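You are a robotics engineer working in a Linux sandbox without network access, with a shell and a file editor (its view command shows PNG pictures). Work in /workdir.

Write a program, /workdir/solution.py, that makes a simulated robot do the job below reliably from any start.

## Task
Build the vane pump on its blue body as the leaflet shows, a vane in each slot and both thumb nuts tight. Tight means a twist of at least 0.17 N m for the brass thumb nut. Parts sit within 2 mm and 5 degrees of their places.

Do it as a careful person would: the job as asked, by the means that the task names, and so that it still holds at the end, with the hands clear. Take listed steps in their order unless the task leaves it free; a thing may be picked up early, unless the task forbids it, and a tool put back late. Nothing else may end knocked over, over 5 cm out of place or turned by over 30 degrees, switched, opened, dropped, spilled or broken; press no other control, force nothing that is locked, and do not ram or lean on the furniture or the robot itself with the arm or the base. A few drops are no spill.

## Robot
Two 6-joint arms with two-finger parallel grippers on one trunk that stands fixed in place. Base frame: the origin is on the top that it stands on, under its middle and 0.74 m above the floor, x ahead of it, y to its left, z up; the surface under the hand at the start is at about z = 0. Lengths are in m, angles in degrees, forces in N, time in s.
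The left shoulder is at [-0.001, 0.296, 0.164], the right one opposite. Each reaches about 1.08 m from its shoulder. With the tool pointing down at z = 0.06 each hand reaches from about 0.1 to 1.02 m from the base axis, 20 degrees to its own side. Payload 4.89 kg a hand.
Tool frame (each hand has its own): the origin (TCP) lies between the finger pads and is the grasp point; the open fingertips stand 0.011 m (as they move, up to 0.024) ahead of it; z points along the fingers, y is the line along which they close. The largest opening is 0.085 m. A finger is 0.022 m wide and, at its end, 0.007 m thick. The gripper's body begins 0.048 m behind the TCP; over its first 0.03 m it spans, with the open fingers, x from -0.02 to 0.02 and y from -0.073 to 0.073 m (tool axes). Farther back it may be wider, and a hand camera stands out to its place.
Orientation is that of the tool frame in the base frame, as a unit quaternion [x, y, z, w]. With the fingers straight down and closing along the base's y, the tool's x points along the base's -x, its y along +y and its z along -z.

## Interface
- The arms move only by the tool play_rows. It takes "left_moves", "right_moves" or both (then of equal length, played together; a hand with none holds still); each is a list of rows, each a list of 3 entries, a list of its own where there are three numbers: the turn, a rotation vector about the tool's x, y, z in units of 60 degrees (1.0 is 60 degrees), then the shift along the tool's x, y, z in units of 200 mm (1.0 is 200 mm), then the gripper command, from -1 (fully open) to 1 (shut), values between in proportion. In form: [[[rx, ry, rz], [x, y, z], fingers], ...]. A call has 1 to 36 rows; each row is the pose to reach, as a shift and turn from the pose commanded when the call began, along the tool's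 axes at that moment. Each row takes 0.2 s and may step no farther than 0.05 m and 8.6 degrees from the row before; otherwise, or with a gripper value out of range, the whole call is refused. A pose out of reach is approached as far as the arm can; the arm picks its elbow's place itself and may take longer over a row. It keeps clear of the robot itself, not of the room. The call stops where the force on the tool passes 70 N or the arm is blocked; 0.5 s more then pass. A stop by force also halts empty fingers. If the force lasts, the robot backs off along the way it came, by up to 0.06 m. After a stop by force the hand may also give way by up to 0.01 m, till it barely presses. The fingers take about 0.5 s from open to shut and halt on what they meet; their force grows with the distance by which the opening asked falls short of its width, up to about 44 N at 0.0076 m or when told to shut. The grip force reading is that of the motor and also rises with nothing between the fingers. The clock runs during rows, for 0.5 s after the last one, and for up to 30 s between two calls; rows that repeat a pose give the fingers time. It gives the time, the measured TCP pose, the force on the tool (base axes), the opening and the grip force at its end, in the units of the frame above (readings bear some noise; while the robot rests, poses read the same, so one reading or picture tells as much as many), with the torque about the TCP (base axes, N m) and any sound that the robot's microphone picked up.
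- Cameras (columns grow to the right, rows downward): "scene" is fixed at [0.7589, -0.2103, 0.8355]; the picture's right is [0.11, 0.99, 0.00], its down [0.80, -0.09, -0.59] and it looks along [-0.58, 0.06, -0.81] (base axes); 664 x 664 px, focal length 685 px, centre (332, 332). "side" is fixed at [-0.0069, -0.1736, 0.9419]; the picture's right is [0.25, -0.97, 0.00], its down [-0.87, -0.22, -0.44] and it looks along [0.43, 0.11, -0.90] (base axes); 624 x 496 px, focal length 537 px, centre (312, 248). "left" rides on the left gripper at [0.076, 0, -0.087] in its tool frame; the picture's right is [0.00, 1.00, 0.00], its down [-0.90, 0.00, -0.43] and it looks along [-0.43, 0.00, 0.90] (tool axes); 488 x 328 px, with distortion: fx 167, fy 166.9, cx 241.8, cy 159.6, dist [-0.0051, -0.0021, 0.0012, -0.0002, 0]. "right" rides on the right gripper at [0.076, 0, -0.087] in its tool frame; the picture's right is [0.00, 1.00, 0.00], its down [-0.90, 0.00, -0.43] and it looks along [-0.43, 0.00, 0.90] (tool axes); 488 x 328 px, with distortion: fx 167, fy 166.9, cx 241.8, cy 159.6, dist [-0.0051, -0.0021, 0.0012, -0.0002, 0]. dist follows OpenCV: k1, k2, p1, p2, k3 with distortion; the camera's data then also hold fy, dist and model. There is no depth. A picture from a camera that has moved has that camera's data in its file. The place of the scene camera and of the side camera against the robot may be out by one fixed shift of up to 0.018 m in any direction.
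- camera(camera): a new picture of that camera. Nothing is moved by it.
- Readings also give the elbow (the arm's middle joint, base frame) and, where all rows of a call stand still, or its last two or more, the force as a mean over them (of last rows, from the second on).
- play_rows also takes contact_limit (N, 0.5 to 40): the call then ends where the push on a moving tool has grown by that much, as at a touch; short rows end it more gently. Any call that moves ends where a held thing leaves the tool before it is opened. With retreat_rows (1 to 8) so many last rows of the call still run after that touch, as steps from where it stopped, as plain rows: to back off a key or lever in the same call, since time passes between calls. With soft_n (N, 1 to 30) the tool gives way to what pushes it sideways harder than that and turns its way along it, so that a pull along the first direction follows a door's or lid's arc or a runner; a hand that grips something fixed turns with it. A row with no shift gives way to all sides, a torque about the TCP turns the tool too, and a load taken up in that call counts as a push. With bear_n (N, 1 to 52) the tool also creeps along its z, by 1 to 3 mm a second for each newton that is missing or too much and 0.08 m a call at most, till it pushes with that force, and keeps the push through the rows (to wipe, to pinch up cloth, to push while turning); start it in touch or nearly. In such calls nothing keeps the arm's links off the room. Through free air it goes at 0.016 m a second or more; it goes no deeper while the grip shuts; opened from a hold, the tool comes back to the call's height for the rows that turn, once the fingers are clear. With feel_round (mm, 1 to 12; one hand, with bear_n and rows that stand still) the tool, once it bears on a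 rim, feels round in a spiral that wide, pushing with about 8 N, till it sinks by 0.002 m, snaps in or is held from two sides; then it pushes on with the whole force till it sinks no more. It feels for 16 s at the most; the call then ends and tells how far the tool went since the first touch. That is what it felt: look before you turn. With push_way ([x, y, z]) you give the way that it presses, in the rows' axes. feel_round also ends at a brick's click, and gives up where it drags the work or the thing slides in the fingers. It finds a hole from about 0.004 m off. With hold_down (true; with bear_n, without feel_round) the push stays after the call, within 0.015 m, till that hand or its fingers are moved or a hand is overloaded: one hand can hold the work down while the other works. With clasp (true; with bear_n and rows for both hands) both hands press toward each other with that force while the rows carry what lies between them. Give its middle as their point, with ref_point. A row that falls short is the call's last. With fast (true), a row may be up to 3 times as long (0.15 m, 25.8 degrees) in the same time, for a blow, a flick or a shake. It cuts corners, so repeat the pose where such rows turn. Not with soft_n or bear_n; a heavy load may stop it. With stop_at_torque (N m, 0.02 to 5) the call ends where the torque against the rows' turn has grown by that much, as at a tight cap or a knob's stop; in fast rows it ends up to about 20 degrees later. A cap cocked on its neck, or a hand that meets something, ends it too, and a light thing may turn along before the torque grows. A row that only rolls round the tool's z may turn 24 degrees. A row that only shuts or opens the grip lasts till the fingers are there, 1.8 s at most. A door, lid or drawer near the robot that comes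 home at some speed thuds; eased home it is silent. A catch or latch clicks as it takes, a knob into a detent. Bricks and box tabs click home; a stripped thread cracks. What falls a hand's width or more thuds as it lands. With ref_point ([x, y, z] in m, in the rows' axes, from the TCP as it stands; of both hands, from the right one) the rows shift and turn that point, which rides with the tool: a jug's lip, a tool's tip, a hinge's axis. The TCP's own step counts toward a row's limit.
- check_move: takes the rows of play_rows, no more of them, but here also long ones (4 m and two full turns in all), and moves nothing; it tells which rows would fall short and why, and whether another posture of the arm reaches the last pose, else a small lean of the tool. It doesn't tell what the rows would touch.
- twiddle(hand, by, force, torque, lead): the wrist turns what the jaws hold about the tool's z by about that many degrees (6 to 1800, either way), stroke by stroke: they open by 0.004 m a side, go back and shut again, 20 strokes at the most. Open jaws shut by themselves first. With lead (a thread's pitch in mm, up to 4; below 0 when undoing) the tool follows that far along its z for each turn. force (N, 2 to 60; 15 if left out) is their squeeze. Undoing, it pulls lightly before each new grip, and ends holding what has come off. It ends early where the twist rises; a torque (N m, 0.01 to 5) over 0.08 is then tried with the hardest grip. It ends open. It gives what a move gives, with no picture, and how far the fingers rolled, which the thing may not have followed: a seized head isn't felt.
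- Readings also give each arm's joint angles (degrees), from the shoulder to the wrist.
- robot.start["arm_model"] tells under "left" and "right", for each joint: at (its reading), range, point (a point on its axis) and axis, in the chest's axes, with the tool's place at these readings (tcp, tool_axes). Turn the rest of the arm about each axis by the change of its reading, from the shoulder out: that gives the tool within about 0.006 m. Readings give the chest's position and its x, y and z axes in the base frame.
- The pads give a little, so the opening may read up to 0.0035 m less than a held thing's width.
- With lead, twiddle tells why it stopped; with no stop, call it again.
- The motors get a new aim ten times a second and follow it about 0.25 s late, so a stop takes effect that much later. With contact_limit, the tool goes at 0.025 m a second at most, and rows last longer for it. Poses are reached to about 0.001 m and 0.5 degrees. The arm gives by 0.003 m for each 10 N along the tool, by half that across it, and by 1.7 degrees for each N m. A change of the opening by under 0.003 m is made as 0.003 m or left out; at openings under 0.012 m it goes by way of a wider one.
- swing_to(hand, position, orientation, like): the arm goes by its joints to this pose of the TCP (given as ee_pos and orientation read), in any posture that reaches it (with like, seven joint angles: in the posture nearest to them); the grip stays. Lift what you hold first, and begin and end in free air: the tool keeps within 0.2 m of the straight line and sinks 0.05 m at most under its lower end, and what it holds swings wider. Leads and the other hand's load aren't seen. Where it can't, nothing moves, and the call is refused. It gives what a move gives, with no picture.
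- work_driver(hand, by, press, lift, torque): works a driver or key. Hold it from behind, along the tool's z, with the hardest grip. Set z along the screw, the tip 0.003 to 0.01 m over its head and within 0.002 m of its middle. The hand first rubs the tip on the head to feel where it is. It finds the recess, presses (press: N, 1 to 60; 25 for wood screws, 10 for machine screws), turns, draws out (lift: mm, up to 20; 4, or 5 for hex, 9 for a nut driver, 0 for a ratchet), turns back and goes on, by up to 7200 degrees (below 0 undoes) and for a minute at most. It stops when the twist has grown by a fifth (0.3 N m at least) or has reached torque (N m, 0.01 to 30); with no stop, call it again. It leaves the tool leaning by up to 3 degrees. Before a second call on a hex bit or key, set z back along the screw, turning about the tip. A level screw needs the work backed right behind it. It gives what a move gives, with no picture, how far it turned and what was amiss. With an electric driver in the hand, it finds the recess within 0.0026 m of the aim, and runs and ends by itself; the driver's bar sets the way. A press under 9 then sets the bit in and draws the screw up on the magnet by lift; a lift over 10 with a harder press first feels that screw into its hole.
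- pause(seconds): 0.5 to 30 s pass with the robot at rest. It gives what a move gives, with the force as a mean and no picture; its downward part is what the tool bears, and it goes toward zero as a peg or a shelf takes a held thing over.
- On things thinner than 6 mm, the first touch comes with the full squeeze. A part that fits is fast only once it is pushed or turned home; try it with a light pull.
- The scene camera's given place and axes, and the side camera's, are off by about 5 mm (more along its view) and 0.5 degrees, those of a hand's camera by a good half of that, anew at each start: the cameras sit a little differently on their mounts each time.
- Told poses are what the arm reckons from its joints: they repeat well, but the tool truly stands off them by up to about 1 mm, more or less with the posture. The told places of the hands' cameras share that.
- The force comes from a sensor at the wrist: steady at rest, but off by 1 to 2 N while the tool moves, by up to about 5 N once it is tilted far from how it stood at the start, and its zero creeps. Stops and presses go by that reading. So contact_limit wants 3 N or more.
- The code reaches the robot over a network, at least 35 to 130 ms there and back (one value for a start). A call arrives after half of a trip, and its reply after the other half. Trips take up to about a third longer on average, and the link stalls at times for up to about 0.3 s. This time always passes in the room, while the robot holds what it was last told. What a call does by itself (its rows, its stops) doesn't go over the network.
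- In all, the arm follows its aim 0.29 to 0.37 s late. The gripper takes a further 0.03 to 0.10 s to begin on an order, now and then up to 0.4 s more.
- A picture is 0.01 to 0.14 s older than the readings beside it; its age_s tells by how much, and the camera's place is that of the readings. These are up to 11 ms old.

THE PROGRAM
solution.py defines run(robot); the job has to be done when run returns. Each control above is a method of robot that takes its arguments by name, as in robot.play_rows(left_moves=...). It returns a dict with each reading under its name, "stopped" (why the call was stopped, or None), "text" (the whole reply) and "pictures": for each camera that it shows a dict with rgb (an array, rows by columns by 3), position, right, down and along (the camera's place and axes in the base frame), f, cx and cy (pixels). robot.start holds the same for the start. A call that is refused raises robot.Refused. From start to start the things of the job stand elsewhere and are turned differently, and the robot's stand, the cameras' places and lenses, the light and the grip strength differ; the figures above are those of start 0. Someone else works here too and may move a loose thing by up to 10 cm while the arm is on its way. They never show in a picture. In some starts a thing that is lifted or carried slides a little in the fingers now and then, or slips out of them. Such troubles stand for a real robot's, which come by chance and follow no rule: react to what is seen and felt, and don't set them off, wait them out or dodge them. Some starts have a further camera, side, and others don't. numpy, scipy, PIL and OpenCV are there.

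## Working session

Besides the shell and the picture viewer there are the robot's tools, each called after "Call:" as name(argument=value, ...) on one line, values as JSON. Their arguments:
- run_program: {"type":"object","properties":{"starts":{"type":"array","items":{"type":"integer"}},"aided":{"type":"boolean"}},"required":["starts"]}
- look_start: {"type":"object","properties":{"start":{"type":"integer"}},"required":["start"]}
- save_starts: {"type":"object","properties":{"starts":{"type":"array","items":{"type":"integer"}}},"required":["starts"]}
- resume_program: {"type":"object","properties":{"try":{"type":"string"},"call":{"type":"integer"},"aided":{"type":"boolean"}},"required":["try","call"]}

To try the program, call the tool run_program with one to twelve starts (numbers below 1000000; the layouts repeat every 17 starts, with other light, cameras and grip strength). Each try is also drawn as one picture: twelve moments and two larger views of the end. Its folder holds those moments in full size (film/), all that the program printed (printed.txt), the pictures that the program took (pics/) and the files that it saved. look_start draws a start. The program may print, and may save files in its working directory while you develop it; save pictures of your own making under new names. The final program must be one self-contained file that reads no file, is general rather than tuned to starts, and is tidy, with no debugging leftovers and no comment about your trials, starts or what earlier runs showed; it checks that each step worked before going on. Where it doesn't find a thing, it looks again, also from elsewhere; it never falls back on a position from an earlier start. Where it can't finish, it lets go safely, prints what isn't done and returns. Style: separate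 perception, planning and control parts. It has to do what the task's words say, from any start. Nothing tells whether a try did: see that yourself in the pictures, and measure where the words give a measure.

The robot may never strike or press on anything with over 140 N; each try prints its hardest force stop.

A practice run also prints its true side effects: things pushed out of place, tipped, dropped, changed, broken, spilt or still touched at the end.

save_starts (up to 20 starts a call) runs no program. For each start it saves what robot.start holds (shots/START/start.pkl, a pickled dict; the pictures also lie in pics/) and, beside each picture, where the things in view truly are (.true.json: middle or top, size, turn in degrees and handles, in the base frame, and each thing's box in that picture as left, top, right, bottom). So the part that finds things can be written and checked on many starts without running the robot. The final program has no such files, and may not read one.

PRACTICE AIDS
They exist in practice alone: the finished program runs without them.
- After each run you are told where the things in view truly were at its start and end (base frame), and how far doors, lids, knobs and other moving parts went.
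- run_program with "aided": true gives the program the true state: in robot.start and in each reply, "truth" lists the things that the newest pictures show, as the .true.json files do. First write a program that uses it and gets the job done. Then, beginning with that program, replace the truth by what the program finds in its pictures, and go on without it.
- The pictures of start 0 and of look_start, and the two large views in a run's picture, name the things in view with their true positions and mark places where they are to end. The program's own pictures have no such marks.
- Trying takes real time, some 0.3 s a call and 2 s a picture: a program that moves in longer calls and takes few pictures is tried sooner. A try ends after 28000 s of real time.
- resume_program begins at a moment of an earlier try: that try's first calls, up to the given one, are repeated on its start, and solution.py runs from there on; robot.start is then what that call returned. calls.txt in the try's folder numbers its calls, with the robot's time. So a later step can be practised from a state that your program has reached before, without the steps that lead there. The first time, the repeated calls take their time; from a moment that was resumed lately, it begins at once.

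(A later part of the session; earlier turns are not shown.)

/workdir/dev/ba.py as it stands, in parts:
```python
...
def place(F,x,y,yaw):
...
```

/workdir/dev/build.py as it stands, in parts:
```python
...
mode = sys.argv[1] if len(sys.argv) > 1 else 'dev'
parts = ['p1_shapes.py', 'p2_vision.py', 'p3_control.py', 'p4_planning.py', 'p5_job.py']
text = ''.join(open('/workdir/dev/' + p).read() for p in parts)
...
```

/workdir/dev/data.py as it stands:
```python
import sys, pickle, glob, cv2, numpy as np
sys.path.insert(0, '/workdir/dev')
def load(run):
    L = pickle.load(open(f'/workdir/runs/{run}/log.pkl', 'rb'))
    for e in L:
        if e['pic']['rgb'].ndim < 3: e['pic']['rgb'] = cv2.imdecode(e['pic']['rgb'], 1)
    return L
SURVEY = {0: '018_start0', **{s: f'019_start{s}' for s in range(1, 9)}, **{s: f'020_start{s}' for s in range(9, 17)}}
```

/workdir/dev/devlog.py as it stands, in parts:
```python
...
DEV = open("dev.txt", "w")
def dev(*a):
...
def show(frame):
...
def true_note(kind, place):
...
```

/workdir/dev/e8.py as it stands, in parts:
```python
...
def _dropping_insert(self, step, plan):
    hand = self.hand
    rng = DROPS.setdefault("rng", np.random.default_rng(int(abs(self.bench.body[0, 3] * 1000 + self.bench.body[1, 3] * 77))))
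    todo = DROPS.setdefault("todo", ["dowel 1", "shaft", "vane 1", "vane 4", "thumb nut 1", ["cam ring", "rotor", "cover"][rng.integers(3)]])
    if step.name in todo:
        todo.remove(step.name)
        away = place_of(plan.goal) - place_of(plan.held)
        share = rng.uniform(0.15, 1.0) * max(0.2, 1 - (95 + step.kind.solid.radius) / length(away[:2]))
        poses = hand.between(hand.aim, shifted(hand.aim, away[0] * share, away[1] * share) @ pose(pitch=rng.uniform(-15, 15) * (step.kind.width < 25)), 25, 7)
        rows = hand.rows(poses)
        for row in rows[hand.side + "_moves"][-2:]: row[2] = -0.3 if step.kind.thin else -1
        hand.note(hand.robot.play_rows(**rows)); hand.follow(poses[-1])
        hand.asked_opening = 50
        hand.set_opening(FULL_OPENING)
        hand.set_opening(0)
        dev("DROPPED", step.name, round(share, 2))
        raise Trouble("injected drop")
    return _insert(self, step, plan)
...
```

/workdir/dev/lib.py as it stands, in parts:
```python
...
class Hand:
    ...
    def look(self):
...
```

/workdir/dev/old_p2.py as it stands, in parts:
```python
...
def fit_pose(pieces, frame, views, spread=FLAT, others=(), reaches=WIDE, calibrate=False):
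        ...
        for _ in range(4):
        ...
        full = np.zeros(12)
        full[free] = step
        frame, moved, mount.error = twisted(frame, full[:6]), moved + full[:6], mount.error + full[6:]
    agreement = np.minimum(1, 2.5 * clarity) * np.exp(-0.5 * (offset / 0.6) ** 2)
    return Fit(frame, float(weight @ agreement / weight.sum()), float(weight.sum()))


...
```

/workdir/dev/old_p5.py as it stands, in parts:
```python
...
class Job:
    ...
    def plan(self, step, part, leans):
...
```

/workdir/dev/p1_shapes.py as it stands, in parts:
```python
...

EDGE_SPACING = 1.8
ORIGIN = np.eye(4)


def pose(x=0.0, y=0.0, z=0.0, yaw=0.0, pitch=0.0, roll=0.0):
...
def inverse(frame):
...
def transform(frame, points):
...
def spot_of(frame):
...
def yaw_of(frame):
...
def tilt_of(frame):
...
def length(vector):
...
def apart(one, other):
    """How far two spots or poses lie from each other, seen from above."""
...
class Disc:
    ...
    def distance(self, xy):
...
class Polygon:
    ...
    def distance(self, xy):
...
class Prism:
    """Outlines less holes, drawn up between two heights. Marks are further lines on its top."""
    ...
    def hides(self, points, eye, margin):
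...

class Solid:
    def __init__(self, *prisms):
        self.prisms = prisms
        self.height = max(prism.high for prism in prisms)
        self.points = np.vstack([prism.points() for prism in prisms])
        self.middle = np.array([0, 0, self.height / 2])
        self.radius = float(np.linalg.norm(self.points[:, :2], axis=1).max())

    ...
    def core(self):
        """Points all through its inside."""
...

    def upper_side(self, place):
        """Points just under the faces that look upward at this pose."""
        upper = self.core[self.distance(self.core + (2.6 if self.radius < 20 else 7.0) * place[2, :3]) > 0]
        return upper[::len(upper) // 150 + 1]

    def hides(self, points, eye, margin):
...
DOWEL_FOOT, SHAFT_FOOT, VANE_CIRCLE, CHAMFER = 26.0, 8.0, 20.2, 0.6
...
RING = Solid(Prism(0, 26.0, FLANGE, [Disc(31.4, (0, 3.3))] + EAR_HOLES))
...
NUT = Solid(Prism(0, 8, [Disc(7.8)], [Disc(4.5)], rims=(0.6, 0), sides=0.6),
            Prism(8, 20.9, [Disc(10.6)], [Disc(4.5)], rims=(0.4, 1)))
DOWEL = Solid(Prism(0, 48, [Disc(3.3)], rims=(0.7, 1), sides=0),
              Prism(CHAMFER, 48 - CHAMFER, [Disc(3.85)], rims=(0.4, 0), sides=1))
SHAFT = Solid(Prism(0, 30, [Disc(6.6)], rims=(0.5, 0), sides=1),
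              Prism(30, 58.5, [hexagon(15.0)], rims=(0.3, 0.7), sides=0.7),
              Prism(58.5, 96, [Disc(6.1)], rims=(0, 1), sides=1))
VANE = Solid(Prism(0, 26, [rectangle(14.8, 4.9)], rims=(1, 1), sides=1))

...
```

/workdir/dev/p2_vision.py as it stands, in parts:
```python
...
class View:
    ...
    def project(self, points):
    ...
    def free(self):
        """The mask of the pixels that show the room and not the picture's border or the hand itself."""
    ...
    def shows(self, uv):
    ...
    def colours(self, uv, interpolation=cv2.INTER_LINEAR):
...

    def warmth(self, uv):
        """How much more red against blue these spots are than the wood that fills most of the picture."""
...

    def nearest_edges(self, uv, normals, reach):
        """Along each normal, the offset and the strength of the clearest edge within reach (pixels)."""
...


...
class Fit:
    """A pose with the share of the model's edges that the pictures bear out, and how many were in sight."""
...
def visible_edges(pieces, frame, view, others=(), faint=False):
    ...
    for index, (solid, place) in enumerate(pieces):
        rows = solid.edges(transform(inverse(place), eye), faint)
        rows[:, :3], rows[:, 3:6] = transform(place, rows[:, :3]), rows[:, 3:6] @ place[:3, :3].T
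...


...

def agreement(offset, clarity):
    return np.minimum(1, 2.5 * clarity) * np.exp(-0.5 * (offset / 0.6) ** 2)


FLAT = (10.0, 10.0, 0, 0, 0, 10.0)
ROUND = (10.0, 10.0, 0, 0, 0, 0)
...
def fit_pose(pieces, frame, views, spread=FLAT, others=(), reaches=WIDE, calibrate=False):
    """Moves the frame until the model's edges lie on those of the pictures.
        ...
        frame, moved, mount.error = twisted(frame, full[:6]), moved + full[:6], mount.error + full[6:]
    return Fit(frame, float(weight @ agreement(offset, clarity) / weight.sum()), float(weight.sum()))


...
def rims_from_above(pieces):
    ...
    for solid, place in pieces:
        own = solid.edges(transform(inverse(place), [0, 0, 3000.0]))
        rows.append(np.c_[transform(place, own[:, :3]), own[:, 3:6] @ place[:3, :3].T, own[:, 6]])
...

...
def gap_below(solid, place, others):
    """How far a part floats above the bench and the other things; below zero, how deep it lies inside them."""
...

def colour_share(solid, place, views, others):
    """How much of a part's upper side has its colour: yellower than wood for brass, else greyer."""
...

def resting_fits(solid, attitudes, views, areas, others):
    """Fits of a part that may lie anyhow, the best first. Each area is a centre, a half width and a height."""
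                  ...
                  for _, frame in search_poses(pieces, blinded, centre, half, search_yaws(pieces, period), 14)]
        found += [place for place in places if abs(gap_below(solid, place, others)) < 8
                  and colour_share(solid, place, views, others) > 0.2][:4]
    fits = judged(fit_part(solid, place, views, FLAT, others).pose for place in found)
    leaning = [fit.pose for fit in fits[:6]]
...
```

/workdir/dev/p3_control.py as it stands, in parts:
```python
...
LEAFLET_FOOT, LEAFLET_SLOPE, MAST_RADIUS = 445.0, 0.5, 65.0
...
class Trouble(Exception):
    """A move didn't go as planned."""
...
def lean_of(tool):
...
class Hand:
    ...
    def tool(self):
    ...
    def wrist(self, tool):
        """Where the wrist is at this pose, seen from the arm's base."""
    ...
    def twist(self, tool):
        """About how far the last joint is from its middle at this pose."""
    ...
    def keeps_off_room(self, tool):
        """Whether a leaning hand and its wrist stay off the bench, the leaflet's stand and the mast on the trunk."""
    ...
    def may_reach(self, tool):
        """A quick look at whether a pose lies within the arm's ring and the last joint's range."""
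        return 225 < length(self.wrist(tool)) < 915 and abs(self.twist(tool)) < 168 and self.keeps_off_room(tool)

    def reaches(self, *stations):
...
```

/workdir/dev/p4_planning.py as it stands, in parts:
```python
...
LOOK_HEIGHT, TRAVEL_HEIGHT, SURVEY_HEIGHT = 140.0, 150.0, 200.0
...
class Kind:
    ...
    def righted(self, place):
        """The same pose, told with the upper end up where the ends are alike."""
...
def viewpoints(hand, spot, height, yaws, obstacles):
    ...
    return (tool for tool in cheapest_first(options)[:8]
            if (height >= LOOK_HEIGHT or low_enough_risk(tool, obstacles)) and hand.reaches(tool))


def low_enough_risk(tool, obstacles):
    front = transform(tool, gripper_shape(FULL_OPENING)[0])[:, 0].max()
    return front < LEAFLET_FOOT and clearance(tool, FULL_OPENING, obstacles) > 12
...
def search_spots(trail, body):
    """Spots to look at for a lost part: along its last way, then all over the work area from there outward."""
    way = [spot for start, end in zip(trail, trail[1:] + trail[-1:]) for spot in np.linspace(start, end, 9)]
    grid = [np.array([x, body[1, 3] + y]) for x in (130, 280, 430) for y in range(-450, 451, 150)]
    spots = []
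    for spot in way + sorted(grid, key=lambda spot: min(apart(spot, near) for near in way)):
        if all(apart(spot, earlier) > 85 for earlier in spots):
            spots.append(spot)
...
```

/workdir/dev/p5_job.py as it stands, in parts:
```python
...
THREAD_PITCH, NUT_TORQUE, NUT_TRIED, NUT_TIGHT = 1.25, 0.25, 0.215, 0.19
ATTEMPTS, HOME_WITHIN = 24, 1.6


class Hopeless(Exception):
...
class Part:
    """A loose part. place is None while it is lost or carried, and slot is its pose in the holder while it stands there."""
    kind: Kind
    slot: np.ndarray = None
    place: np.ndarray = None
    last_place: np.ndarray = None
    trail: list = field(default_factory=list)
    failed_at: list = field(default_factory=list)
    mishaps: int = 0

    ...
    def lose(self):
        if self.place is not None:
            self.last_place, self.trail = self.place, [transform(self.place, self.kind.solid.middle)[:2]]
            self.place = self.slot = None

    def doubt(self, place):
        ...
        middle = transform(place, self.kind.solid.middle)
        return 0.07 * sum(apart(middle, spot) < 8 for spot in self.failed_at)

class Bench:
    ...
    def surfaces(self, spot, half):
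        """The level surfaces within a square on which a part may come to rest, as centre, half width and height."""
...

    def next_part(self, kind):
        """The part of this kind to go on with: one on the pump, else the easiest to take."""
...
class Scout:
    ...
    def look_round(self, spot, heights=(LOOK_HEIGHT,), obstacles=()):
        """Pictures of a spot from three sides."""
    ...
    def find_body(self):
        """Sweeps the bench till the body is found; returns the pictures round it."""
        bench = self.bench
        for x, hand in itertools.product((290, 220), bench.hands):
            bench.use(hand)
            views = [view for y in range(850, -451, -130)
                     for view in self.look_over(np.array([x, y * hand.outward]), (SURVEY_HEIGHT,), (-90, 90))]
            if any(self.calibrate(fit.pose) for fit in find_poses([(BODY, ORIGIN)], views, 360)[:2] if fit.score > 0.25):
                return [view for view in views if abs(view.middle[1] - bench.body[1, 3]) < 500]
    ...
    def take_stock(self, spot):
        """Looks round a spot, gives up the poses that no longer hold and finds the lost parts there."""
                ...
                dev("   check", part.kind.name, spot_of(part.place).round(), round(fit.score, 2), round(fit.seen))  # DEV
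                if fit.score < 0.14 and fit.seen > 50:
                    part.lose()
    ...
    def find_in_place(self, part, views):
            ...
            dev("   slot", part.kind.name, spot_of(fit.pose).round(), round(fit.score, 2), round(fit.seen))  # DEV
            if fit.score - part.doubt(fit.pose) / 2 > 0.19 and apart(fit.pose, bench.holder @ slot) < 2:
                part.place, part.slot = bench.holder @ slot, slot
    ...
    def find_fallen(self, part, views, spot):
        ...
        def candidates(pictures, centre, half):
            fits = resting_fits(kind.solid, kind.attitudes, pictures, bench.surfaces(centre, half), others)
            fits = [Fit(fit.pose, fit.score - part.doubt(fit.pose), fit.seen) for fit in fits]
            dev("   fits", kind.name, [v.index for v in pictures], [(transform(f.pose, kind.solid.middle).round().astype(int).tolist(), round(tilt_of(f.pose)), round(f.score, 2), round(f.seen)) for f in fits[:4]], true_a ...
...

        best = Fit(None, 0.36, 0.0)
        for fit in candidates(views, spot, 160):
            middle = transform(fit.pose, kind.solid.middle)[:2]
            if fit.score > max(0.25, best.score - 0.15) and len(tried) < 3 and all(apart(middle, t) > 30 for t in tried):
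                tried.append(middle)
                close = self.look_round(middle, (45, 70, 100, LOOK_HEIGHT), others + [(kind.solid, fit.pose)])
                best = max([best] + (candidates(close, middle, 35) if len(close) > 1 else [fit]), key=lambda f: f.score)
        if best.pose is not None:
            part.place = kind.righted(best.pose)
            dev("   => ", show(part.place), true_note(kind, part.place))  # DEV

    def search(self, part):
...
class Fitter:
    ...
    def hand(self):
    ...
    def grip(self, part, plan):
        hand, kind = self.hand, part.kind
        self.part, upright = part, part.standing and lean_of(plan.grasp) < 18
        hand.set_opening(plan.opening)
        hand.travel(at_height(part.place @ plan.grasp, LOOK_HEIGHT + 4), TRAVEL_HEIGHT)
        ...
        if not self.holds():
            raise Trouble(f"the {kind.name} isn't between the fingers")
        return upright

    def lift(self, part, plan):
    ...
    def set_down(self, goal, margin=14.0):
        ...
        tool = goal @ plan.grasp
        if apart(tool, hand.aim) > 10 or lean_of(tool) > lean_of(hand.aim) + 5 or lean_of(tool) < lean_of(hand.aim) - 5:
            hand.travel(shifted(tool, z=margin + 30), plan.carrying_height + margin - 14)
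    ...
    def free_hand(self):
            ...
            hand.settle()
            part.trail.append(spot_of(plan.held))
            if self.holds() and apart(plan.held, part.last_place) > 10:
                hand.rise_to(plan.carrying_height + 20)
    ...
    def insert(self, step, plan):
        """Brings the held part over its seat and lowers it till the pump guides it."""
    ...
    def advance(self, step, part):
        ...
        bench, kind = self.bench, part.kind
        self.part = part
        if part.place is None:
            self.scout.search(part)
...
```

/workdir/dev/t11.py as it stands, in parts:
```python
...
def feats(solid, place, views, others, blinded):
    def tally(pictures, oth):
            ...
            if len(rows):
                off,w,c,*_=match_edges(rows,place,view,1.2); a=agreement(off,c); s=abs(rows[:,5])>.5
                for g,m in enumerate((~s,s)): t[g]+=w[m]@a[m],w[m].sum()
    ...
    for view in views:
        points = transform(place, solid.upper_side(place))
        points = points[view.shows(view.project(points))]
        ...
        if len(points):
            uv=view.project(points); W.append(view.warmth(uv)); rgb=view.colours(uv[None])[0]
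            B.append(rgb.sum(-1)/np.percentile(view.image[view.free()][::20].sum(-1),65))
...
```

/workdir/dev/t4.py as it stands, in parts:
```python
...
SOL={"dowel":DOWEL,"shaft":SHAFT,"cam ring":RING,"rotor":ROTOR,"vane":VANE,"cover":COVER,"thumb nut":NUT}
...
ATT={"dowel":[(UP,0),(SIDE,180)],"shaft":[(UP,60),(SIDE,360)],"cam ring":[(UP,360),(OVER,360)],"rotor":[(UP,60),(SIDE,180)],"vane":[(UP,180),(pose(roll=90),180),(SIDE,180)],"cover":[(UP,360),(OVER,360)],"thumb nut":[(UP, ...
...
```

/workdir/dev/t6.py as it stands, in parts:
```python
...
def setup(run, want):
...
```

View /tmp/a.png

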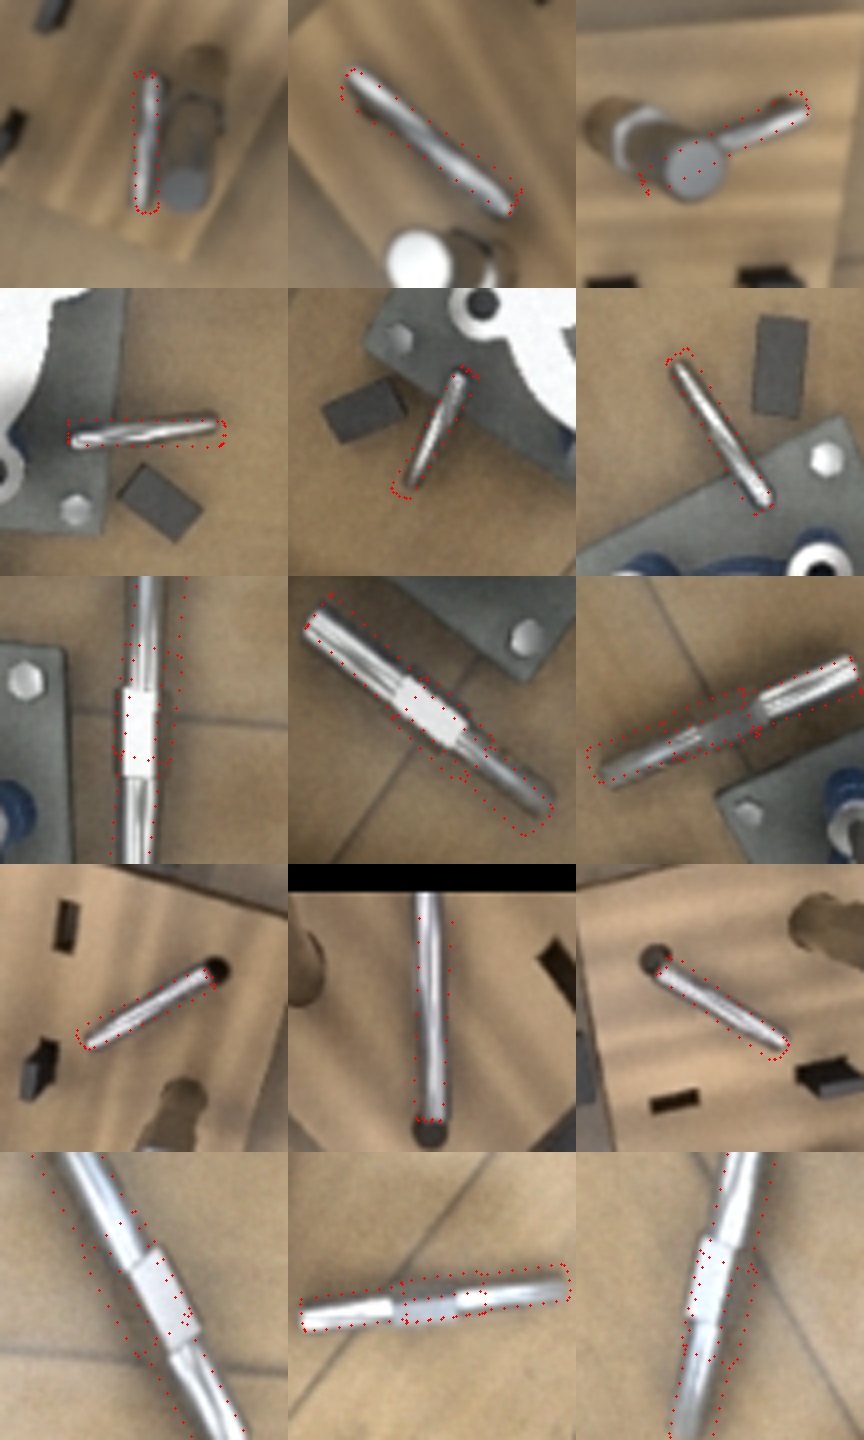

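```bash
cd /workdir/dev && python - <<'EOF'
s=open('p1_shapes.py').read()
s=s.replace('''class Solid:
    def __init__(self, *prisms):
        self.prisms = prisms
''','''class Solid:
    """A shape made of prisms. A steel rod on its side mirrors the bench in its flanks and shows as a thinner gleam."""

    def __init__(self, *prisms, gleam=None):
        self.prisms, self.gleam = prisms, gleam
''')
s=s.replace('''    def upper_side(self, place):
        """Points just under the faces that look upward at this pose."""
        upper = self.core[self.distance(self.core + (2.6 if self.radius < 20 else 7.0) * place[2, :3]) > 0]
        return upper[::len(upper) // 150 + 1]
''','''    def look(self, place):
        """The shape that the eye makes out at this pose."""
        return self.gleam if self.gleam and abs(place[2, 2]) < 0.8 else self

    def upper_side(self, place):
        """Points just under the faces that look upward at this pose."""
        upper = self.core[self.distance(self.core + (2.6 if self.radius < 20 else 7.0) * place[2, :3]) > 0]
        return upper[::len(upper) // 150 + 1]
''')
s=s.replace('''rims=(0.4, 0), sides=1))
''','''rims=(0.4, 0), sides=1),
              gleam=Solid(Prism(CHAMFER, 48 - CHAMFER, [Disc(GD)], rims=(0.7, 0.7), sides=1)))
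''')
s=s.replace('''              Prism(58.5, 96, [Disc(6.1)], rims=(0, 1), sides=1))
''','''              Prism(58.5, 96, [Disc(6.1)], rims=(0, 1), sides=1),
              gleam=Solid(Prism(CHAMFER, 30, [Disc(GS)], rims=(1, 1), sides=1),
                          Prism(30, 58.5, [Disc(GH)], rims=(0, 0), sides=0.7),
                          Prism(58.5, 96 - CHAMFER, [Disc(GS)], rims=(1, 1), sides=1)))
''')
s=s.replace("EDGE_SPACING = 1.8\n","EDGE_SPACING = 1.8\nimport os; GD,GS,GH=(float(os.environ.get(k,v)) for k,v in (('GD',2.6),('GS',4.1),('GH',4.4)))\n")
open('p1_shapes.py','w').write(s)
s=open('p2_vision.py').read()
s=s.replace("rows = solid.edges(transform(inverse(place), eye), faint)","rows = solid.look(frame @ place).edges(transform(inverse(place), eye), faint)")
s=s.replace("own = solid.edges(transform(inverse(place), [0, 0, 3000.0]))","own = solid.look(place).edges(transform(inverse(place), [0, 0, 3000.0]))")
old=s[s.index('def colour_share('):s.index('def resting_fits')]
new='''def colours_on(solid, place, views, others):
    """Rows of warmth and lightness from all that the pictures show of a part's upper side."""
    tones = [np.zeros((0, 2))]
    for view in views:
        points = transform(place, solid.look(place).upper_side(place))
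        points = points[view.shows(view.project(points))]
        for other, at in others:
            if len(points):
                points = points[~other.hides(transform(inverse(at), points), transform(inverse(at), view.eye), 0)]
        if len(points):
            tones.append(view.tones(view.project(points)))
    return np.vstack(tones)


def colour_share(solid, place, views, others):
    """How much of a part's upper side has its colour: brass is yellower than wood, and all else is greyer."""
    warmth, lightness = colours_on(solid, place, views, others).T
    matches = warmth > 0.05 if solid is NUT else warmth < -0.05
    if solid in (VANE, RING):
        matches &= lightness < 0.85
    elif solid.look(place) is not solid:
        matches &= lightness > 0.75
    return float(matches.mean()) if len(matches) else 0.0


def stands_out(solid, place, views, others):
    """How clearly the colour changes beyond both ends of a part that lies, as it doesn't along an edge or a seam."""
    own, *beyond = (colours_on(solid, place @ pose(z=end * solid.height), views, others) for end in (0, -1, 1))
    if abs(place[2, 2]) > 0.8 or not len(own):
        return 1.0
    return float(np.mean([min(1.0, length((np.median(tones, 0) - np.median(own, 0)) / [0.08, 0.3])) if len(tones) else 0.8
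                          for tones in beyond]))


def evidence(solid, place, views, others, blinded=None):
    """How well the pictures bear out a part at this pose, by its edges and its colour.

    With views that are blinded to the other things, edges that those explain count for nothing.
    """
    whole = fit_pose([(solid, ORIGIN)], place, views, FLAT, others, ())
    own = fit_pose([(solid, ORIGIN)], place, blinded, FLAT, others, ()) if blinded else whole
    edges = own.score * min(1.0, own.seen / max(0.7 * whole.seen, 15 * len(views)))
    colour = min(1.0, 0.2 + 1.3 * colour_share(solid, place, views, others))
    return Fit(place, edges * colour * stands_out(solid, place, views, others), whole.seen)


'''
s=s.replace(old,new)
old=s[s.index('    def warmth(self, uv):'):s.index('    def nearest_edges')]
new='''    def tones(self, uv):
        """Rows of warmth and lightness for these spots, against those of the wood that fills most of the picture."""
        spots, whole = (np.c_[(rgb[:, 0] - rgb[:, 2]) / (rgb.sum(1) + 15), rgb.sum(1)]
                        for rgb in (self.colours(uv[None])[0], self.image[self.free()][::20]))
        warmth, lightness = np.percentile(whole, 65, axis=0)
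        return (spots - [warmth, 0]) / [1, lightness]

'''
s=s.replace(old,new)
s=s.replace('''def agreement(offset, clarity):
    return np.minimum(1, 2.5 * clarity) * np.exp(-0.5 * (offset / 0.6) ** 2)


''','')
s=s.replace('''    return Fit(frame, float(weight @ agreement(offset, clarity) / weight.sum()), float(weight.sum()))
''','''    agreement = np.minimum(1, 2.5 * clarity) * np.exp(-0.5 * (offset / 0.6) ** 2)
    return Fit(frame, float(weight @ agreement / weight.sum()), float(weight.sum()))
''')
open('p2_vision.py','w').write(s)
EOF
python build.py final; cat > t14.py <<'EOF'
from t4 import *
from t6 import setup
for run,first in [('029_start2',58),('029_start9',58),('029_start9',63),('029_start12',55),('029_start14',66),('029_start5',58)]:
    k,views,moved,others,body,holder=setup(run,first)
    c=np.array(moved['centre'])*1000
    areas=[(c[:2],35,z) for z in (0,7.5,14)]
    fits=resting_fits(SOL[k],ATT[k],views,areas,others)
    print(run,k,moved['tilt'],[((transform(f.pose,SOL[k].middle)-c).round(1).tolist(),round(tilt_of(f.pose)),round(yaw_of(f.pose)),round(f.score,2),round(colour_share(SOL[k],f.pose,views,others),2),round(stands_out(SOL[k],f.pose,views,others),2)) for f in fits[:3]])
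EOF
(GD=2.3 GS=3.7 GH=4.2 python t14.py >/tmp/o1.txt 2>&1 &); python t14.py; sleep 3; cat /tmp/o1.txt; GD=2.9 GS=4.5 GH=4.8 python t14.py
```

```text
final 1854 lines
029_start2 dowel 90 [([-3.4, 8.4, -0.2], 90, 104, 0.55, 0.8, 1.0), ([0.6, 0.7, -0.2], 90, 109, 0.5, 0.64, 1.0), ([1.1, -12.9, -0.2], 90, 84, 0.36, 0.45, 0.9)]
029_start9 dowel 75 [([0.8, -0.7, -1.1], 80, 44, 0.57, 0.94, 1.0), ([0.6, 0.2, 1.3], 90, 100, 0.56, 0.92, 1.0), ([-0.1, -0.4, -2.8], 81, 160, 0.56, 0.96, 1.0)]
029_start9 shaft 90 [([-0.5, 1.0, 0.5], 90, 0, 0.58, 0.93, 1.0), ([12.3, 1.6, 0.5], 90, 1, 0.48, 0.76, 1.0), ([-20.2, 0.8, 4.0], 97, 2, 0.45, 0.77, 1.0)]
029_start12 dowel 90 [([-0.4, 0.7, -0.2], 90, 49, 0.64, 1.0, 1.0), ([-0.4, 0.8, -0.2], 95, 156, 0.59, 1.0, 1.0), ([4.1, 6.1, -0.2], 90, 50, 0.58, 0.87, 1.0)]
029_start14 shaft 90 [([0.9, -2.6, 0.5], 90, 41, 0.55, 0.99, 1.0), ([26.3, 19.4, 0.5], 90, -138, 0.48, 0.75, 1.0), ([16.1, 10.2, 0.5], 90, -138, 0.47, 0.86, 1.0)]
029_start5 dowel 90 [([-0.5, -1.5, -0.7], 90, 4, 0.69, 0.93, 1.0), ([-0.3, -1.9, 5.8], 90, 1, 0.62, 0.97, 1.0), ([-10.4, -2.2, -0.7], 90, 3, 0.55, 0.83, 1.0)]
029_start2 dowel 90 [([-3.3, 8.4, -0.2], 90, 103, 0.63, 0.81, 1.0), ([0.3, 0.7, -0.2], 90, 110, 0.52, 0.66, 1.0), ([-0.2, -13.1, -0.2], 90, 88, 0.45, 0.56, 1.0)]
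029_start9 dowel 75 [([0.3, -0.1, 1.3], 90, 99, 0.6, 0.95, 1.0), ([-0.0, -0.8, -1.7], 79, 148, 0.58, 0.98, 1.0), ([0.0, -0.7, -1.0], 79, 74, 0.57, 0.97, 1.0)]
029_start9 shaft 90 [([-0.6, 0.6, 0.5], 90, -1, 0.57, 0.96, 1.0), ([2.4, 0.6, 0.9], 94, -160, 0.5, 0.96, 1.0), ([-20.2, 1.0, 0.5], 90, 179, 0.44, 0.77, 1.0)]
029_start12 dowel 90 [([-0.3, 1.0, -0.2], 90, 51, 0.74, 1.0, 1.0), ([3.9, 6.3, -0.2], 90, 51, 0.7, 0.87, 1.0), ([-0.5, 0.8, -0.1], 95, 159, 0.69, 1.0, 1.0)]
029_start14 shaft 90 [([0.9, -1.9, 0.5], 90, -139, 0.49, 1.0, 1.0), ([15.9, 10.3, 0.5], 90, -139, 0.41, 0.85, 1.0), ([-13.1, -14.3, 0.5], 90, -139, 0.39, 0.8, 1.0)]
029_start5 dowel 90 [([-0.4, -1.7, -0.7], 90, 3, 0.75, 0.99, 1.0), ([-0.4, -1.6, 0.4], 97, 168, 0.71, 0.99, 1.0), ([-0.2, -1.8, 5.8], 90, 1, 0.68, 0.98, 1.0)]
029_start2 dowel 90 [([-4.1, 9.0, -0.2], 90, 107, 0.45, 0.77, 1.0), ([0.4, 0.7, -0.2], 90, 111, 0.39, 0.63, 1.0), ([1.3, -13.0, -0.2], 90, 84, 0.35, 0.43, 0.87)]
029_start9 dowel 75 [([0.9, -0.4, -1.6], 81, 88, 0.57, 0.94, 1.0), ([0.8, -0.3, -1.7], 82, 101, 0.56, 0.94, 1.0), ([-0.1, -0.4, -3.5], 82, 163, 0.54, 0.95, 1.0)]
029_start9 shaft 90 [([-0.6, 1.3, 0.5], 90, 0, 0.65, 0.9, 1.0), ([-0.7, 1.1, 1.9], 91, 95, 0.6, 0.91, 1.0), ([-0.6, 1.1, 2.1], 91, 95, 0.6, 0.9, 1.0)]
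029_start12 dowel 90 [([-0.2, 0.6, -0.2], 90, 47, 0.68, 0.98, 1.0), ([-0.1, 0.6, -0.9], 92, -66, 0.63, 1.0, 1.0), ([4.5, 5.6, -0.2], 90, 50, 0.56, 0.87, 1.0)]
029_start14 shaft 90 [([1.5, -2.7, 0.5], 90, -139, 0.55, 0.98, 1.0), ([16.1, 10.0, 0.5], 90, -138, 0.49, 0.83, 1.0), ([-12.2, -15.1, 0.5], 90, 42, 0.49, 0.81, 1.0)]
029_start5 dowel 90 [([-0.5, -1.4, -0.7], 90, 6, 0.64, 0.88, 1.0), ([-0.3, -1.3, 5.8], 90, 6, 0.59, 0.86, 1.0), ([-0.5, -1.6, 0.2], 95, 100, 0.49, 0.97, 1.0)]
```

```bash
cd /workdir/dev && sed -i '/^import os; GD/d; s/Disc(GD)/Disc(2.5)/; s/Disc(GS)/Disc(4.2)/; s/Disc(GH)/Disc(4.5)/' p1_shapes.py && python build.py final && python - <<'EOF'
s=open('t11.py').read()
s=s.replace("W.append(view.warmth(uv))","W.append(view.tones(uv)[:,0])").replace("a=agreement(off,c)","a=np.minimum(1, 2.5 * c) * np.exp(-0.5 * (off / 0.6) ** 2)").replace("solid.upper_side","solid.look(place).upper_side")
open('t11.py','w').write(s)
EOF
(python t11.py /tmp/f1.pkl 029_start2 029_start5 029_start9 > /tmp/o1.txt 2>&1 &) ; python t11.py /tmp/f2.pkl 029_start12 029_start14 029_start15 > /tmp/o2.txt 2>&1; while pgrep -f t11.py >/dev/null; do sleep 3; done; cat /tmp/o1.txt /tmp/o2.txt; python t12.py | sed 's/full.*grey/grey/' | awk '/^ F/{n++; if(n>9) next} /^[a-z]/{n=0} {print}'
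```

```text
final 1853 lines
dowel
 T 2 58 dowel [248 -21  18] t90 s0.50 rim 0.30/26 side 0.58/60 grey 0.85 B [0.7  0.87 1.2 ]
 T 5 58 dowel [248  13  11] t90 s0.71 rim 0.41/20 side 0.77/91 grey 1.00 B [1.02 1.36 1.61]
 T 5 75 dowel [285 -87  29] t3 s0.34 rim 0.70/24 side 0.37/2 grey 1.00 B [0.57 1.59 1.86]
 T 9 58 dowel [214 -66  11] t90 s0.58 rim 0.43/30 side 0.62/101 grey 0.97 B [1.02 1.23 1.45]
 T 9 69 dowel [ 267 -175   25] t3 s0.40 rim 0.80/25 side 0.26/2 grey 1.00 B [1.15 1.3  1.84]
 T 12 55 dowel [197 -77  18] t90 s0.66 rim 0.36/11 side 0.69/103 grey 1.00 B [1.28 1.4  1.5 ]
 T 14 72 dowel [ 253 -206   27] t3 s0.35 rim 0.80/22 side 0.31/2 grey 1.00 B [1.2  1.48 1.59]
 T 15 75 dowel [ 239 -193   38] t0 s0.71 rim 0.65/42 side 0.84/20 grey 1.00 B [0.95 1.13 1.36]
 F 15 40 dowel [269  61  44] t90 s0.54 rim 0.18/16 side 0.63/62 grey 1.00 B [1.27 1.47 1.81]
 F 15 40 dowel [271  59  44] t90 s0.52 rim 0.27/12 side 0.57/63 grey 1.00 B [1.26 1.5  1.82]
 F 14 31 dowel [277 -97  11] t90 s0.51 rim 0.24/16 side 0.58/62 grey 1.00 B [0.74 0.76 0.8 ]
 F 15 40 dowel [277  53  44] t90 s0.49 rim 0.24/20 side 0.57/56 grey 1.00 B [1.18 1.35 1.82]
 F 14 31 dowel [ 538 -240   25] t16 s0.47 rim 0.26/26 side 0.62/74 grey 1.00 B [0.95 0.95 0.96]
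 F 15 69 dowel [267   2  11] t90 s0.47 rim 0.10/16 side 0.56/67 grey 1.00 B [0.81 0.83 0.85]
 F 5 69 dowel [326  11  11] t90 s0.47 rim 0.28/10 side 0.50/64 grey 1.00 B [0.74 0.77 0.79]
 F 2 64 dowel [267 156  44] t90 s0.46 rim 0.10/20 side 0.57/62 grey 1.00 B [1.06 1.23 1.55]
 F 14 31 dowel [276 -97  12] t90 s0.45 rim 0.30/8 side 0.68/57 grey 1.00 B [0.7  0.75 0.81]
shaft
 T 2 69 shaft [256   9  50] t2 s0.55 rim 0.64/75 side 0.42/20 grey 0.93 B [0.66 1.09 1.56]
 T 9 63 shaft [283 -79   8] t90 s0.65 rim 0.39/71 side 0.74/209 grey 1.00 B [0.85 1.32 1.87]
 T 14 66 shaft [ 351 -201    8] t90 s0.55 rim 0.22/67 side 0.66/202 grey 1.00 B [1.07 1.25 1.4 ]
 F 9 69 shaft [ 436 -179    8] t90 s0.53 rim 0.07/45 side 0.88/136 grey 1.00 B [1.17 1.22 1.27]
 F 9 69 shaft [ 438 -179    6] t89 s0.44 rim 0.04/43 side 0.85/138 grey 1.00 B [1.17 1.22 1.27]
 F 2 28 shaft [531  61   8] t90 s0.38 rim 0.07/39 side 0.74/134 grey 1.00 B [1.26 1.32 1.4 ]
 F 14 55 shaft [341 -61  48] t90 s0.37 rim 0.32/19 side 0.62/21 grey 0.80 B [0.83 0.87 0.91]
 F 15 69 shaft [289  -5  15] t90 s0.36 rim 0.15/33 side 0.54/77 grey 0.97 B [0.7  0.75 0.79]
 F 14 31 shaft [ 508 -158    8] t90 s0.35 rim 0.10/35 side 0.72/78 grey 1.00 B [1.33 1.36 1.4 ]
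 F 15 40 shaft [264  66  48] t90 s0.35 rim 0.26/20 side 0.49/74 grey 0.83 B [1.02 1.37 1.81]
 F 5 69 shaft [336  25  15] t90 s0.34 rim 0.12/24 side 0.45/81 grey 0.90 B [0.73 0.77 0.81]
 F 14 31 shaft [ 513 -175    8] t90 s0.34 rim 0.05/43 side 0.79/75 grey 1.00 B [1.34 1.37 1.4 ]
vane
 T 5 46 vane [199  -2   7] t90 s0.78 rim 0.68/39 side 0.83/98 grey 1.00 B [0.45 0.49 0.54]
 T 5 52 vane [ 210 -142   16] t90 s0.17 rim 0.09/56 side 0.74/63 grey 0.23 B [0.58 0.83 1.06]
 T 5 64 vane [ 216 -189   16] t90 s0.08 rim 0.03/51 side 0.55/79 grey 0.25 B [0.58 0.86 1.07]
 T 9 46 vane [ 186 -227   27] t0 s0.83 rim 0.87/68 side 0.68/15 grey 0.97 B [0.47 0.59 0.61]
 T 9 52 vane [190 -75   2] t90 s0.81 rim 0.75/81 side 0.88/95 grey 0.99 B [0.55 0.62 0.64]
 T 12 49 vane [180 -28   2] t90 s0.75 rim 0.76/78 side 0.75/103 grey 1.00 B [0.5  0.55 0.64]
 T 12 61 vane [129 -63  16] t90 s0.14 rim 0.55/68 side 0.16/64 grey 0.23 B [0.62 0.8  0.94]
 T 14 49 vane [ 190 -195    2] t90 s0.71 rim 0.67/75 side 0.76/67 grey 0.98 B [0.49 0.55 0.58]
 T 15 52 vane [269 -23   2] t90 s0.82 rim 0.87/76 side 0.86/99 grey 1.00 B [0.48 0.57 0.66]
 T 15 64 vane [233 -44   2] t90 s0.79 rim 0.73/82 side 0.83/96 grey 0.99 B [0.52 0.54 0.67]
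 F 15 75 vane [277  86  54] t15 s0.56 rim 0.70/23 side 0.69/18 grey 1.00 B [0.6  0.64 0.67]
 F 5 28 vane [148  51   9] t94 s0.51 rim 0.29/16 side 0.69/62 grey 0.59 B [0.5  0.56 0.64]
 F 5 75 vane [176  32  13] t0 s0.47 rim 0.61/35 side 0.02/11 grey 0.62 B [0.65 0.71 0.77]
 F 9 58 vane [152 131   7] t90 s0.47 rim 0.40/15 side 0.70/45 grey 0.80 B [0.51 0.57 0.62]
 F 12 55 vane [243  57  15] t90 s0.46 rim 0.28/13 side 0.49/66 grey 1.00 B [0.51 0.64 0.72]
 F 15 28 vane [326 105  20] t0 s0.45 rim 0.48/71 side 0.34/16 grey 1.00 B [0.54 0.6  0.8 ]
 F 14 49 vane [ 253 -110   13] t4 s0.45 rim 0.58/68 side 0.14/14 grey 0.73 B [0.78 0.82 0.86]
 F 15 28 vane [332  89  20] t0 s0.44 rim 0.43/75 side 0.52/9 grey 1.00 B [0.54 0.57 0.71]
 F 5 69 vane [175  26  13] t0 s0.43 rim 0.56/35 side 0.00/9 grey 0.69 B [0.69 0.73 0.79]
```

```bash
cd /workdir/dev && python - <<'EOF'
def sub(f,a,b):
    s=open(f).read(); assert s.count(a)==1,(f,a,s.count(a)); open(f,'w').write(s.replace(a,b))
sub('p2_vision.py','''    if solid in (VANE, RING):
        matches &= lightness < 0.85
    elif solid.look(place) is not solid:
        matches &= lightness > 0.75
''','''    if solid in (VANE, RING):
        matches &= lightness < 0.85
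    elif solid.look(place) is solid.gleam:
        matches &= lightness > 0.85
''')
sub('p2_vision.py','''    own, *beyond = (colours_on(solid, place @ pose(z=end * solid.height), views, others) for end in (0, -1, 1))
    if abs(place[2, 2]) > 0.8 or not len(own):
        return 1.0
    return float(np.mean([min(1.0, length((np.median(tones, 0) - np.median(own, 0)) / [0.08, 0.3])) if len(tones) else 0.8
                          for tones in beyond]))
''','''    if abs(place[2, 2]) > 0.8:
        return 1.0
    own, *beyond = (colours_on(solid, place @ pose(z=end * solid.height), views, others) for end in (0, -1, 1))
    changes = [length((np.median(tones, 0) - np.median(own, 0)) / [0.08, 0.3]) if len(tones) and len(own) else 0.8
               for tones in beyond]
    return float(np.minimum(changes, 1.0).mean())
''')
sub('p2_vision.py','''        found += [place for place in places if abs(gap_below(solid, place, others)) < 8
                  and colour_share(solid, place, views, others) > 0.2][:4]
''','''        found += [place for place in places if is_plausible(place) and abs(gap_below(solid, place, others)) < 8
                  and colour_share(solid, place, views, others) > 0.2][:4]
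''')
sub('p2_vision.py','def resting_fits(solid, attitudes, views, areas, others):','def resting_fits(solid, attitudes, views, areas, others, is_plausible=lambda place: True):')
sub('p3_control.py','''        return 225 < length(self.wrist(tool)) < 915 and abs(self.twist(tool)) < 168 and self.keeps_off_room(tool)
''','''        behind_mast = tool[0, 3] < MAST_RADIUS and abs(tool[1, 3]) < 220
        return (225 < length(self.wrist(tool)) < 915 and abs(self.twist(tool)) < 168
                and not behind_mast and self.keeps_off_room(tool))
''')
sub('p3_control.py','''"""A quick look at whether a pose lies within the arm's ring and the last joint's range."""''','''"""A quick look at whether a pose lies within the arm's ring and the last joint's range, and before the mast."""''')
sub('p4_planning.py','''def low_enough_risk(tool, obstacles):
    front''','''def has_room_to_look(tool, obstacles):
    front''')
sub('p4_planning.py','low_enough_risk(tool, obstacles)) and','has_room_to_look(tool, obstacles)) and')
sub('p4_planning.py','''    """Spots to look at for a lost part: along its last way, then all over the work area from there outward."""
    way = [spot for start, end in zip(trail, trail[1:] + trail[-1:]) for spot in np.linspace(start, end, 9)]
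    grid = [np.array([x, body[1, 3] + y]) for x in (130, 280, 430) for y in range(-450, 451, 150)]
    spots = []
    for spot in way + sorted(grid, key=lambda spot: min(apart(spot, near) for near in way)):
''','''    """Spots to look at for a lost part: along its trail, then all over the work area from there outward."""
    grid = [np.array([x, body[1, 3] + y]) for x in (150, 290, 430) for y in range(-450, 451, 150)]
    spots = []
    for spot in trail + sorted(grid, key=lambda spot: min(apart(spot, near) for near in trail)):
''')
sub('p5_job.py','''    """A loose part. place is None while it is lost or carried, and slot is its pose in the holder while it stands there."""
''','''    """A loose part. place is None while it is lost or carried, and slot is its pose in the holder while it stands there.

    For the search: the spots where it has lately been, the best of the unsure sightings, and where tries have failed.
    """
''')
sub('p5_job.py','''    failed_at: list = field(default_factory=list)
''','''    hunch: Fit = None
    failed_at: list = field(default_factory=list)
''')
sub('p5_job.py','''            self.last_place, self.trail = self.place, [transform(self.place, self.kind.solid.middle)[:2]]
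            self.place = self.slot = None
''','''            self.trail.insert(0, transform(self.place, self.kind.solid.middle)[:2])
            self.last_place, self.place, self.slot, self.hunch = self.place, None, None, None

    def trust_hunch(self, bar):
        if self.place is None and self.hunch and self.hunch.score > bar:
            self.place = self.kind.righted(self.hunch.pose)
            dev("   => ", show(self.place), round(self.hunch.score, 2), true_note(self.kind, self.place))  # DEV
''')
sub('p5_job.py','''        return 0.07 * sum(apart(middle, spot) < 8 for spot in self.failed_at)''','''        return 0.08 * sum(apart(middle, spot) < 15 for spot in self.failed_at)''')
sub('p5_job.py','''    def next_part(self, kind):''','''    def in_work_area(self, place):
        return (place[0, 3] > MAST_RADIUS and apart(place, self.body) < 600
                and all(apart(place, base) > 100 for base in [ORIGIN] + [hand.base for hand in self.hands]))

    def next_part(self, kind):''')
sub('p5_job.py','''            fits = resting_fits(kind.solid, kind.attitudes, pictures, bench.surfaces(centre, half), others)
''','''            areas = bench.surfaces(centre, half)
            fits = resting_fits(kind.solid, kind.attitudes, pictures, areas, others, bench.in_work_area)
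''')
sub('p5_job.py','''        best = Fit(None, 0.36, 0.0)
        for fit in candidates(views, spot, 160):
            middle = transform(fit.pose, kind.solid.middle)[:2]
            if fit.score > max(0.25, best.score - 0.15) and len(tried) < 3 and all(apart(middle, t) > 30 for t in tried):
                tried.append(middle)
                close = self.look_round(middle, (45, 70, 100, LOOK_HEIGHT), others + [(kind.solid, fit.pose)])
                best = max([best] + (candidates(close, middle, 35) if len(close) > 1 else [fit]), key=lambda f: f.score)
        if best.pose is not None:
            part.place = kind.righted(best.pose)
            dev("   => ", show(part.place), true_note(kind, part.place))  # DEV
''','''        best = part.hunch or Fit(None, UNSURE, 0.0)
        for fit in candidates(views, spot, 160):
            middle = transform(fit.pose, kind.solid.middle)[:2]
            if fit.score > max(UNSURE, best.score - 0.1) and len(tried) < 3 and all(apart(middle, t) > 30 for t in tried):
                tried.append(middle)
                close = self.look_round(middle, (45, 70, 100, LOOK_HEIGHT), others + [(kind.solid, fit.pose)])
                best = max([best] + (candidates(close, middle, 35) if len(close) > 1 else [fit]), key=lambda f: f.score)
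        if best.pose is not None:
            part.hunch = best
            part.trust_hunch(SURE)
''')
sub('p5_job.py','''        bench = self.bench
        for _ in range(2):
            for spot in search_spots(part.trail or [spot_of(bench.body)], bench.body):
                self.take_stock(spot)
                if part.place is not None:
''','''        """Looks from spot to spot for a lost part, and makes do with a less sure sighting the longer that takes."""
        bench = self.bench
        for _ in range(2):
            for count, spot in enumerate(search_spots(part.trail or [spot_of(bench.body)], bench.body), 1):
                self.take_stock(spot)
                part.trust_hunch(SURE - 0.03 * count)
                if part.place is not None:
''')
sub('p5_job.py','ATTEMPTS, HOME_WITHIN = 24, 1.6\n','ATTEMPTS, HOME_WITHIN = 24, 1.6\nSURE, UNSURE = 0.55, 0.28\n')
sub('p5_job.py','''        self.part, upright = part, part.standing and lean_of(plan.grasp) < 18
''','''        self.part = part
''')
sub('p5_job.py','''            raise Trouble(f"the {kind.name} isn't between the fingers")
        return upright
''','''            raise Trouble(f"the {kind.name} isn't between the fingers")
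''')
sub('p5_job.py','''        hand = self.hand
        part.lose()
''','''        hand = self.hand
        part.trail.clear()
        part.lose()
''')
sub('p5_job.py','''            part.trail.append(spot_of(plan.held))
''','''            part.trail = list(np.linspace(spot_of(plan.held), part.trail[-1], 9))
''')
sub('p5_job.py','''lean_of(tool) > lean_of(hand.aim) + 5 or lean_of(tool) < lean_of(hand.aim) - 5:''','''abs(lean_of(tool) - lean_of(hand.aim)) > 5:''')
EOF
grep -n "is_plausible" p2_vision.py; python build.py dev e8.py
```

```text
355:def resting_fits(solid, attitudes, views, areas, others, is_plausible=lambda place: True):
368:        found += [place for place in places if is_plausible(place) and abs(gap_below(solid, place, others)) < 8
dev 1990 lines
```

```bash
cd /workdir/dev && sed -i 's/fit.score < 0.14 and fit.seen > 50/fit.score < 0.14 and fit.seen > 30/; s|part.doubt(fit.pose) / 2 > 0.19 and|part.doubt(fit.pose) / 2 > 0.24 and|' p5_job.py && python build.py final && (python t4.py 029_start2 029_start5 029_start9 > /tmp/o1.txt 2>&1 &) ; cd /workdir/dev; python t4.py 029_start12 029_start14 029_start15 > /tmp/o2.txt 2>&1; while pgrep -f t4.py >/dev/null; do sleep 3; done; cat /tmp/o1.txt /tmp/o2.txt | grep "slots\|<<<" | cut -c1-150 | tr '\n' ' ' | sed 's/  */ /g'; python build.py dev e8.py
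```

```text
final 1872 lines
start2 34 thumb nut [504 110 11] 180 dist 242 | true None | false 0.08 n201 [293. 202. 50.] t180 4s <<<< slots [0.5] slots [0.64] slots [0.05] start2 58 dowel [248 -22 18] 90 dist 67 | true 0.44 n108 e0.8 tilt90 | false 0.51 n121 [244. -13. 18.] t90 4s <<<< slots [0.58] slots [0.34] slots [0.57, 0.04] slots [0.04] slots [0.05, 0.63] slots [0.0] slots [0.07, 0.7] slots [0.6] slots [0.68, 0.06] slots [0.07] slots [0.07, 0.02] slots [0.17] slots [0.09] slots [0.55, 0.05] slots [0.03] slots [0.22] slots [0.08, 0.68] slots [0.06] slots [0.61] slots [0.04] slots [0.61] slots [0.03, 0.54] slots [0.05] slots [0.65] slots [0.72] slots [0.06] slots [0.68] slots [0.06, 0.04] slots [0.57] slots [0.03] dev 1990 lines
```

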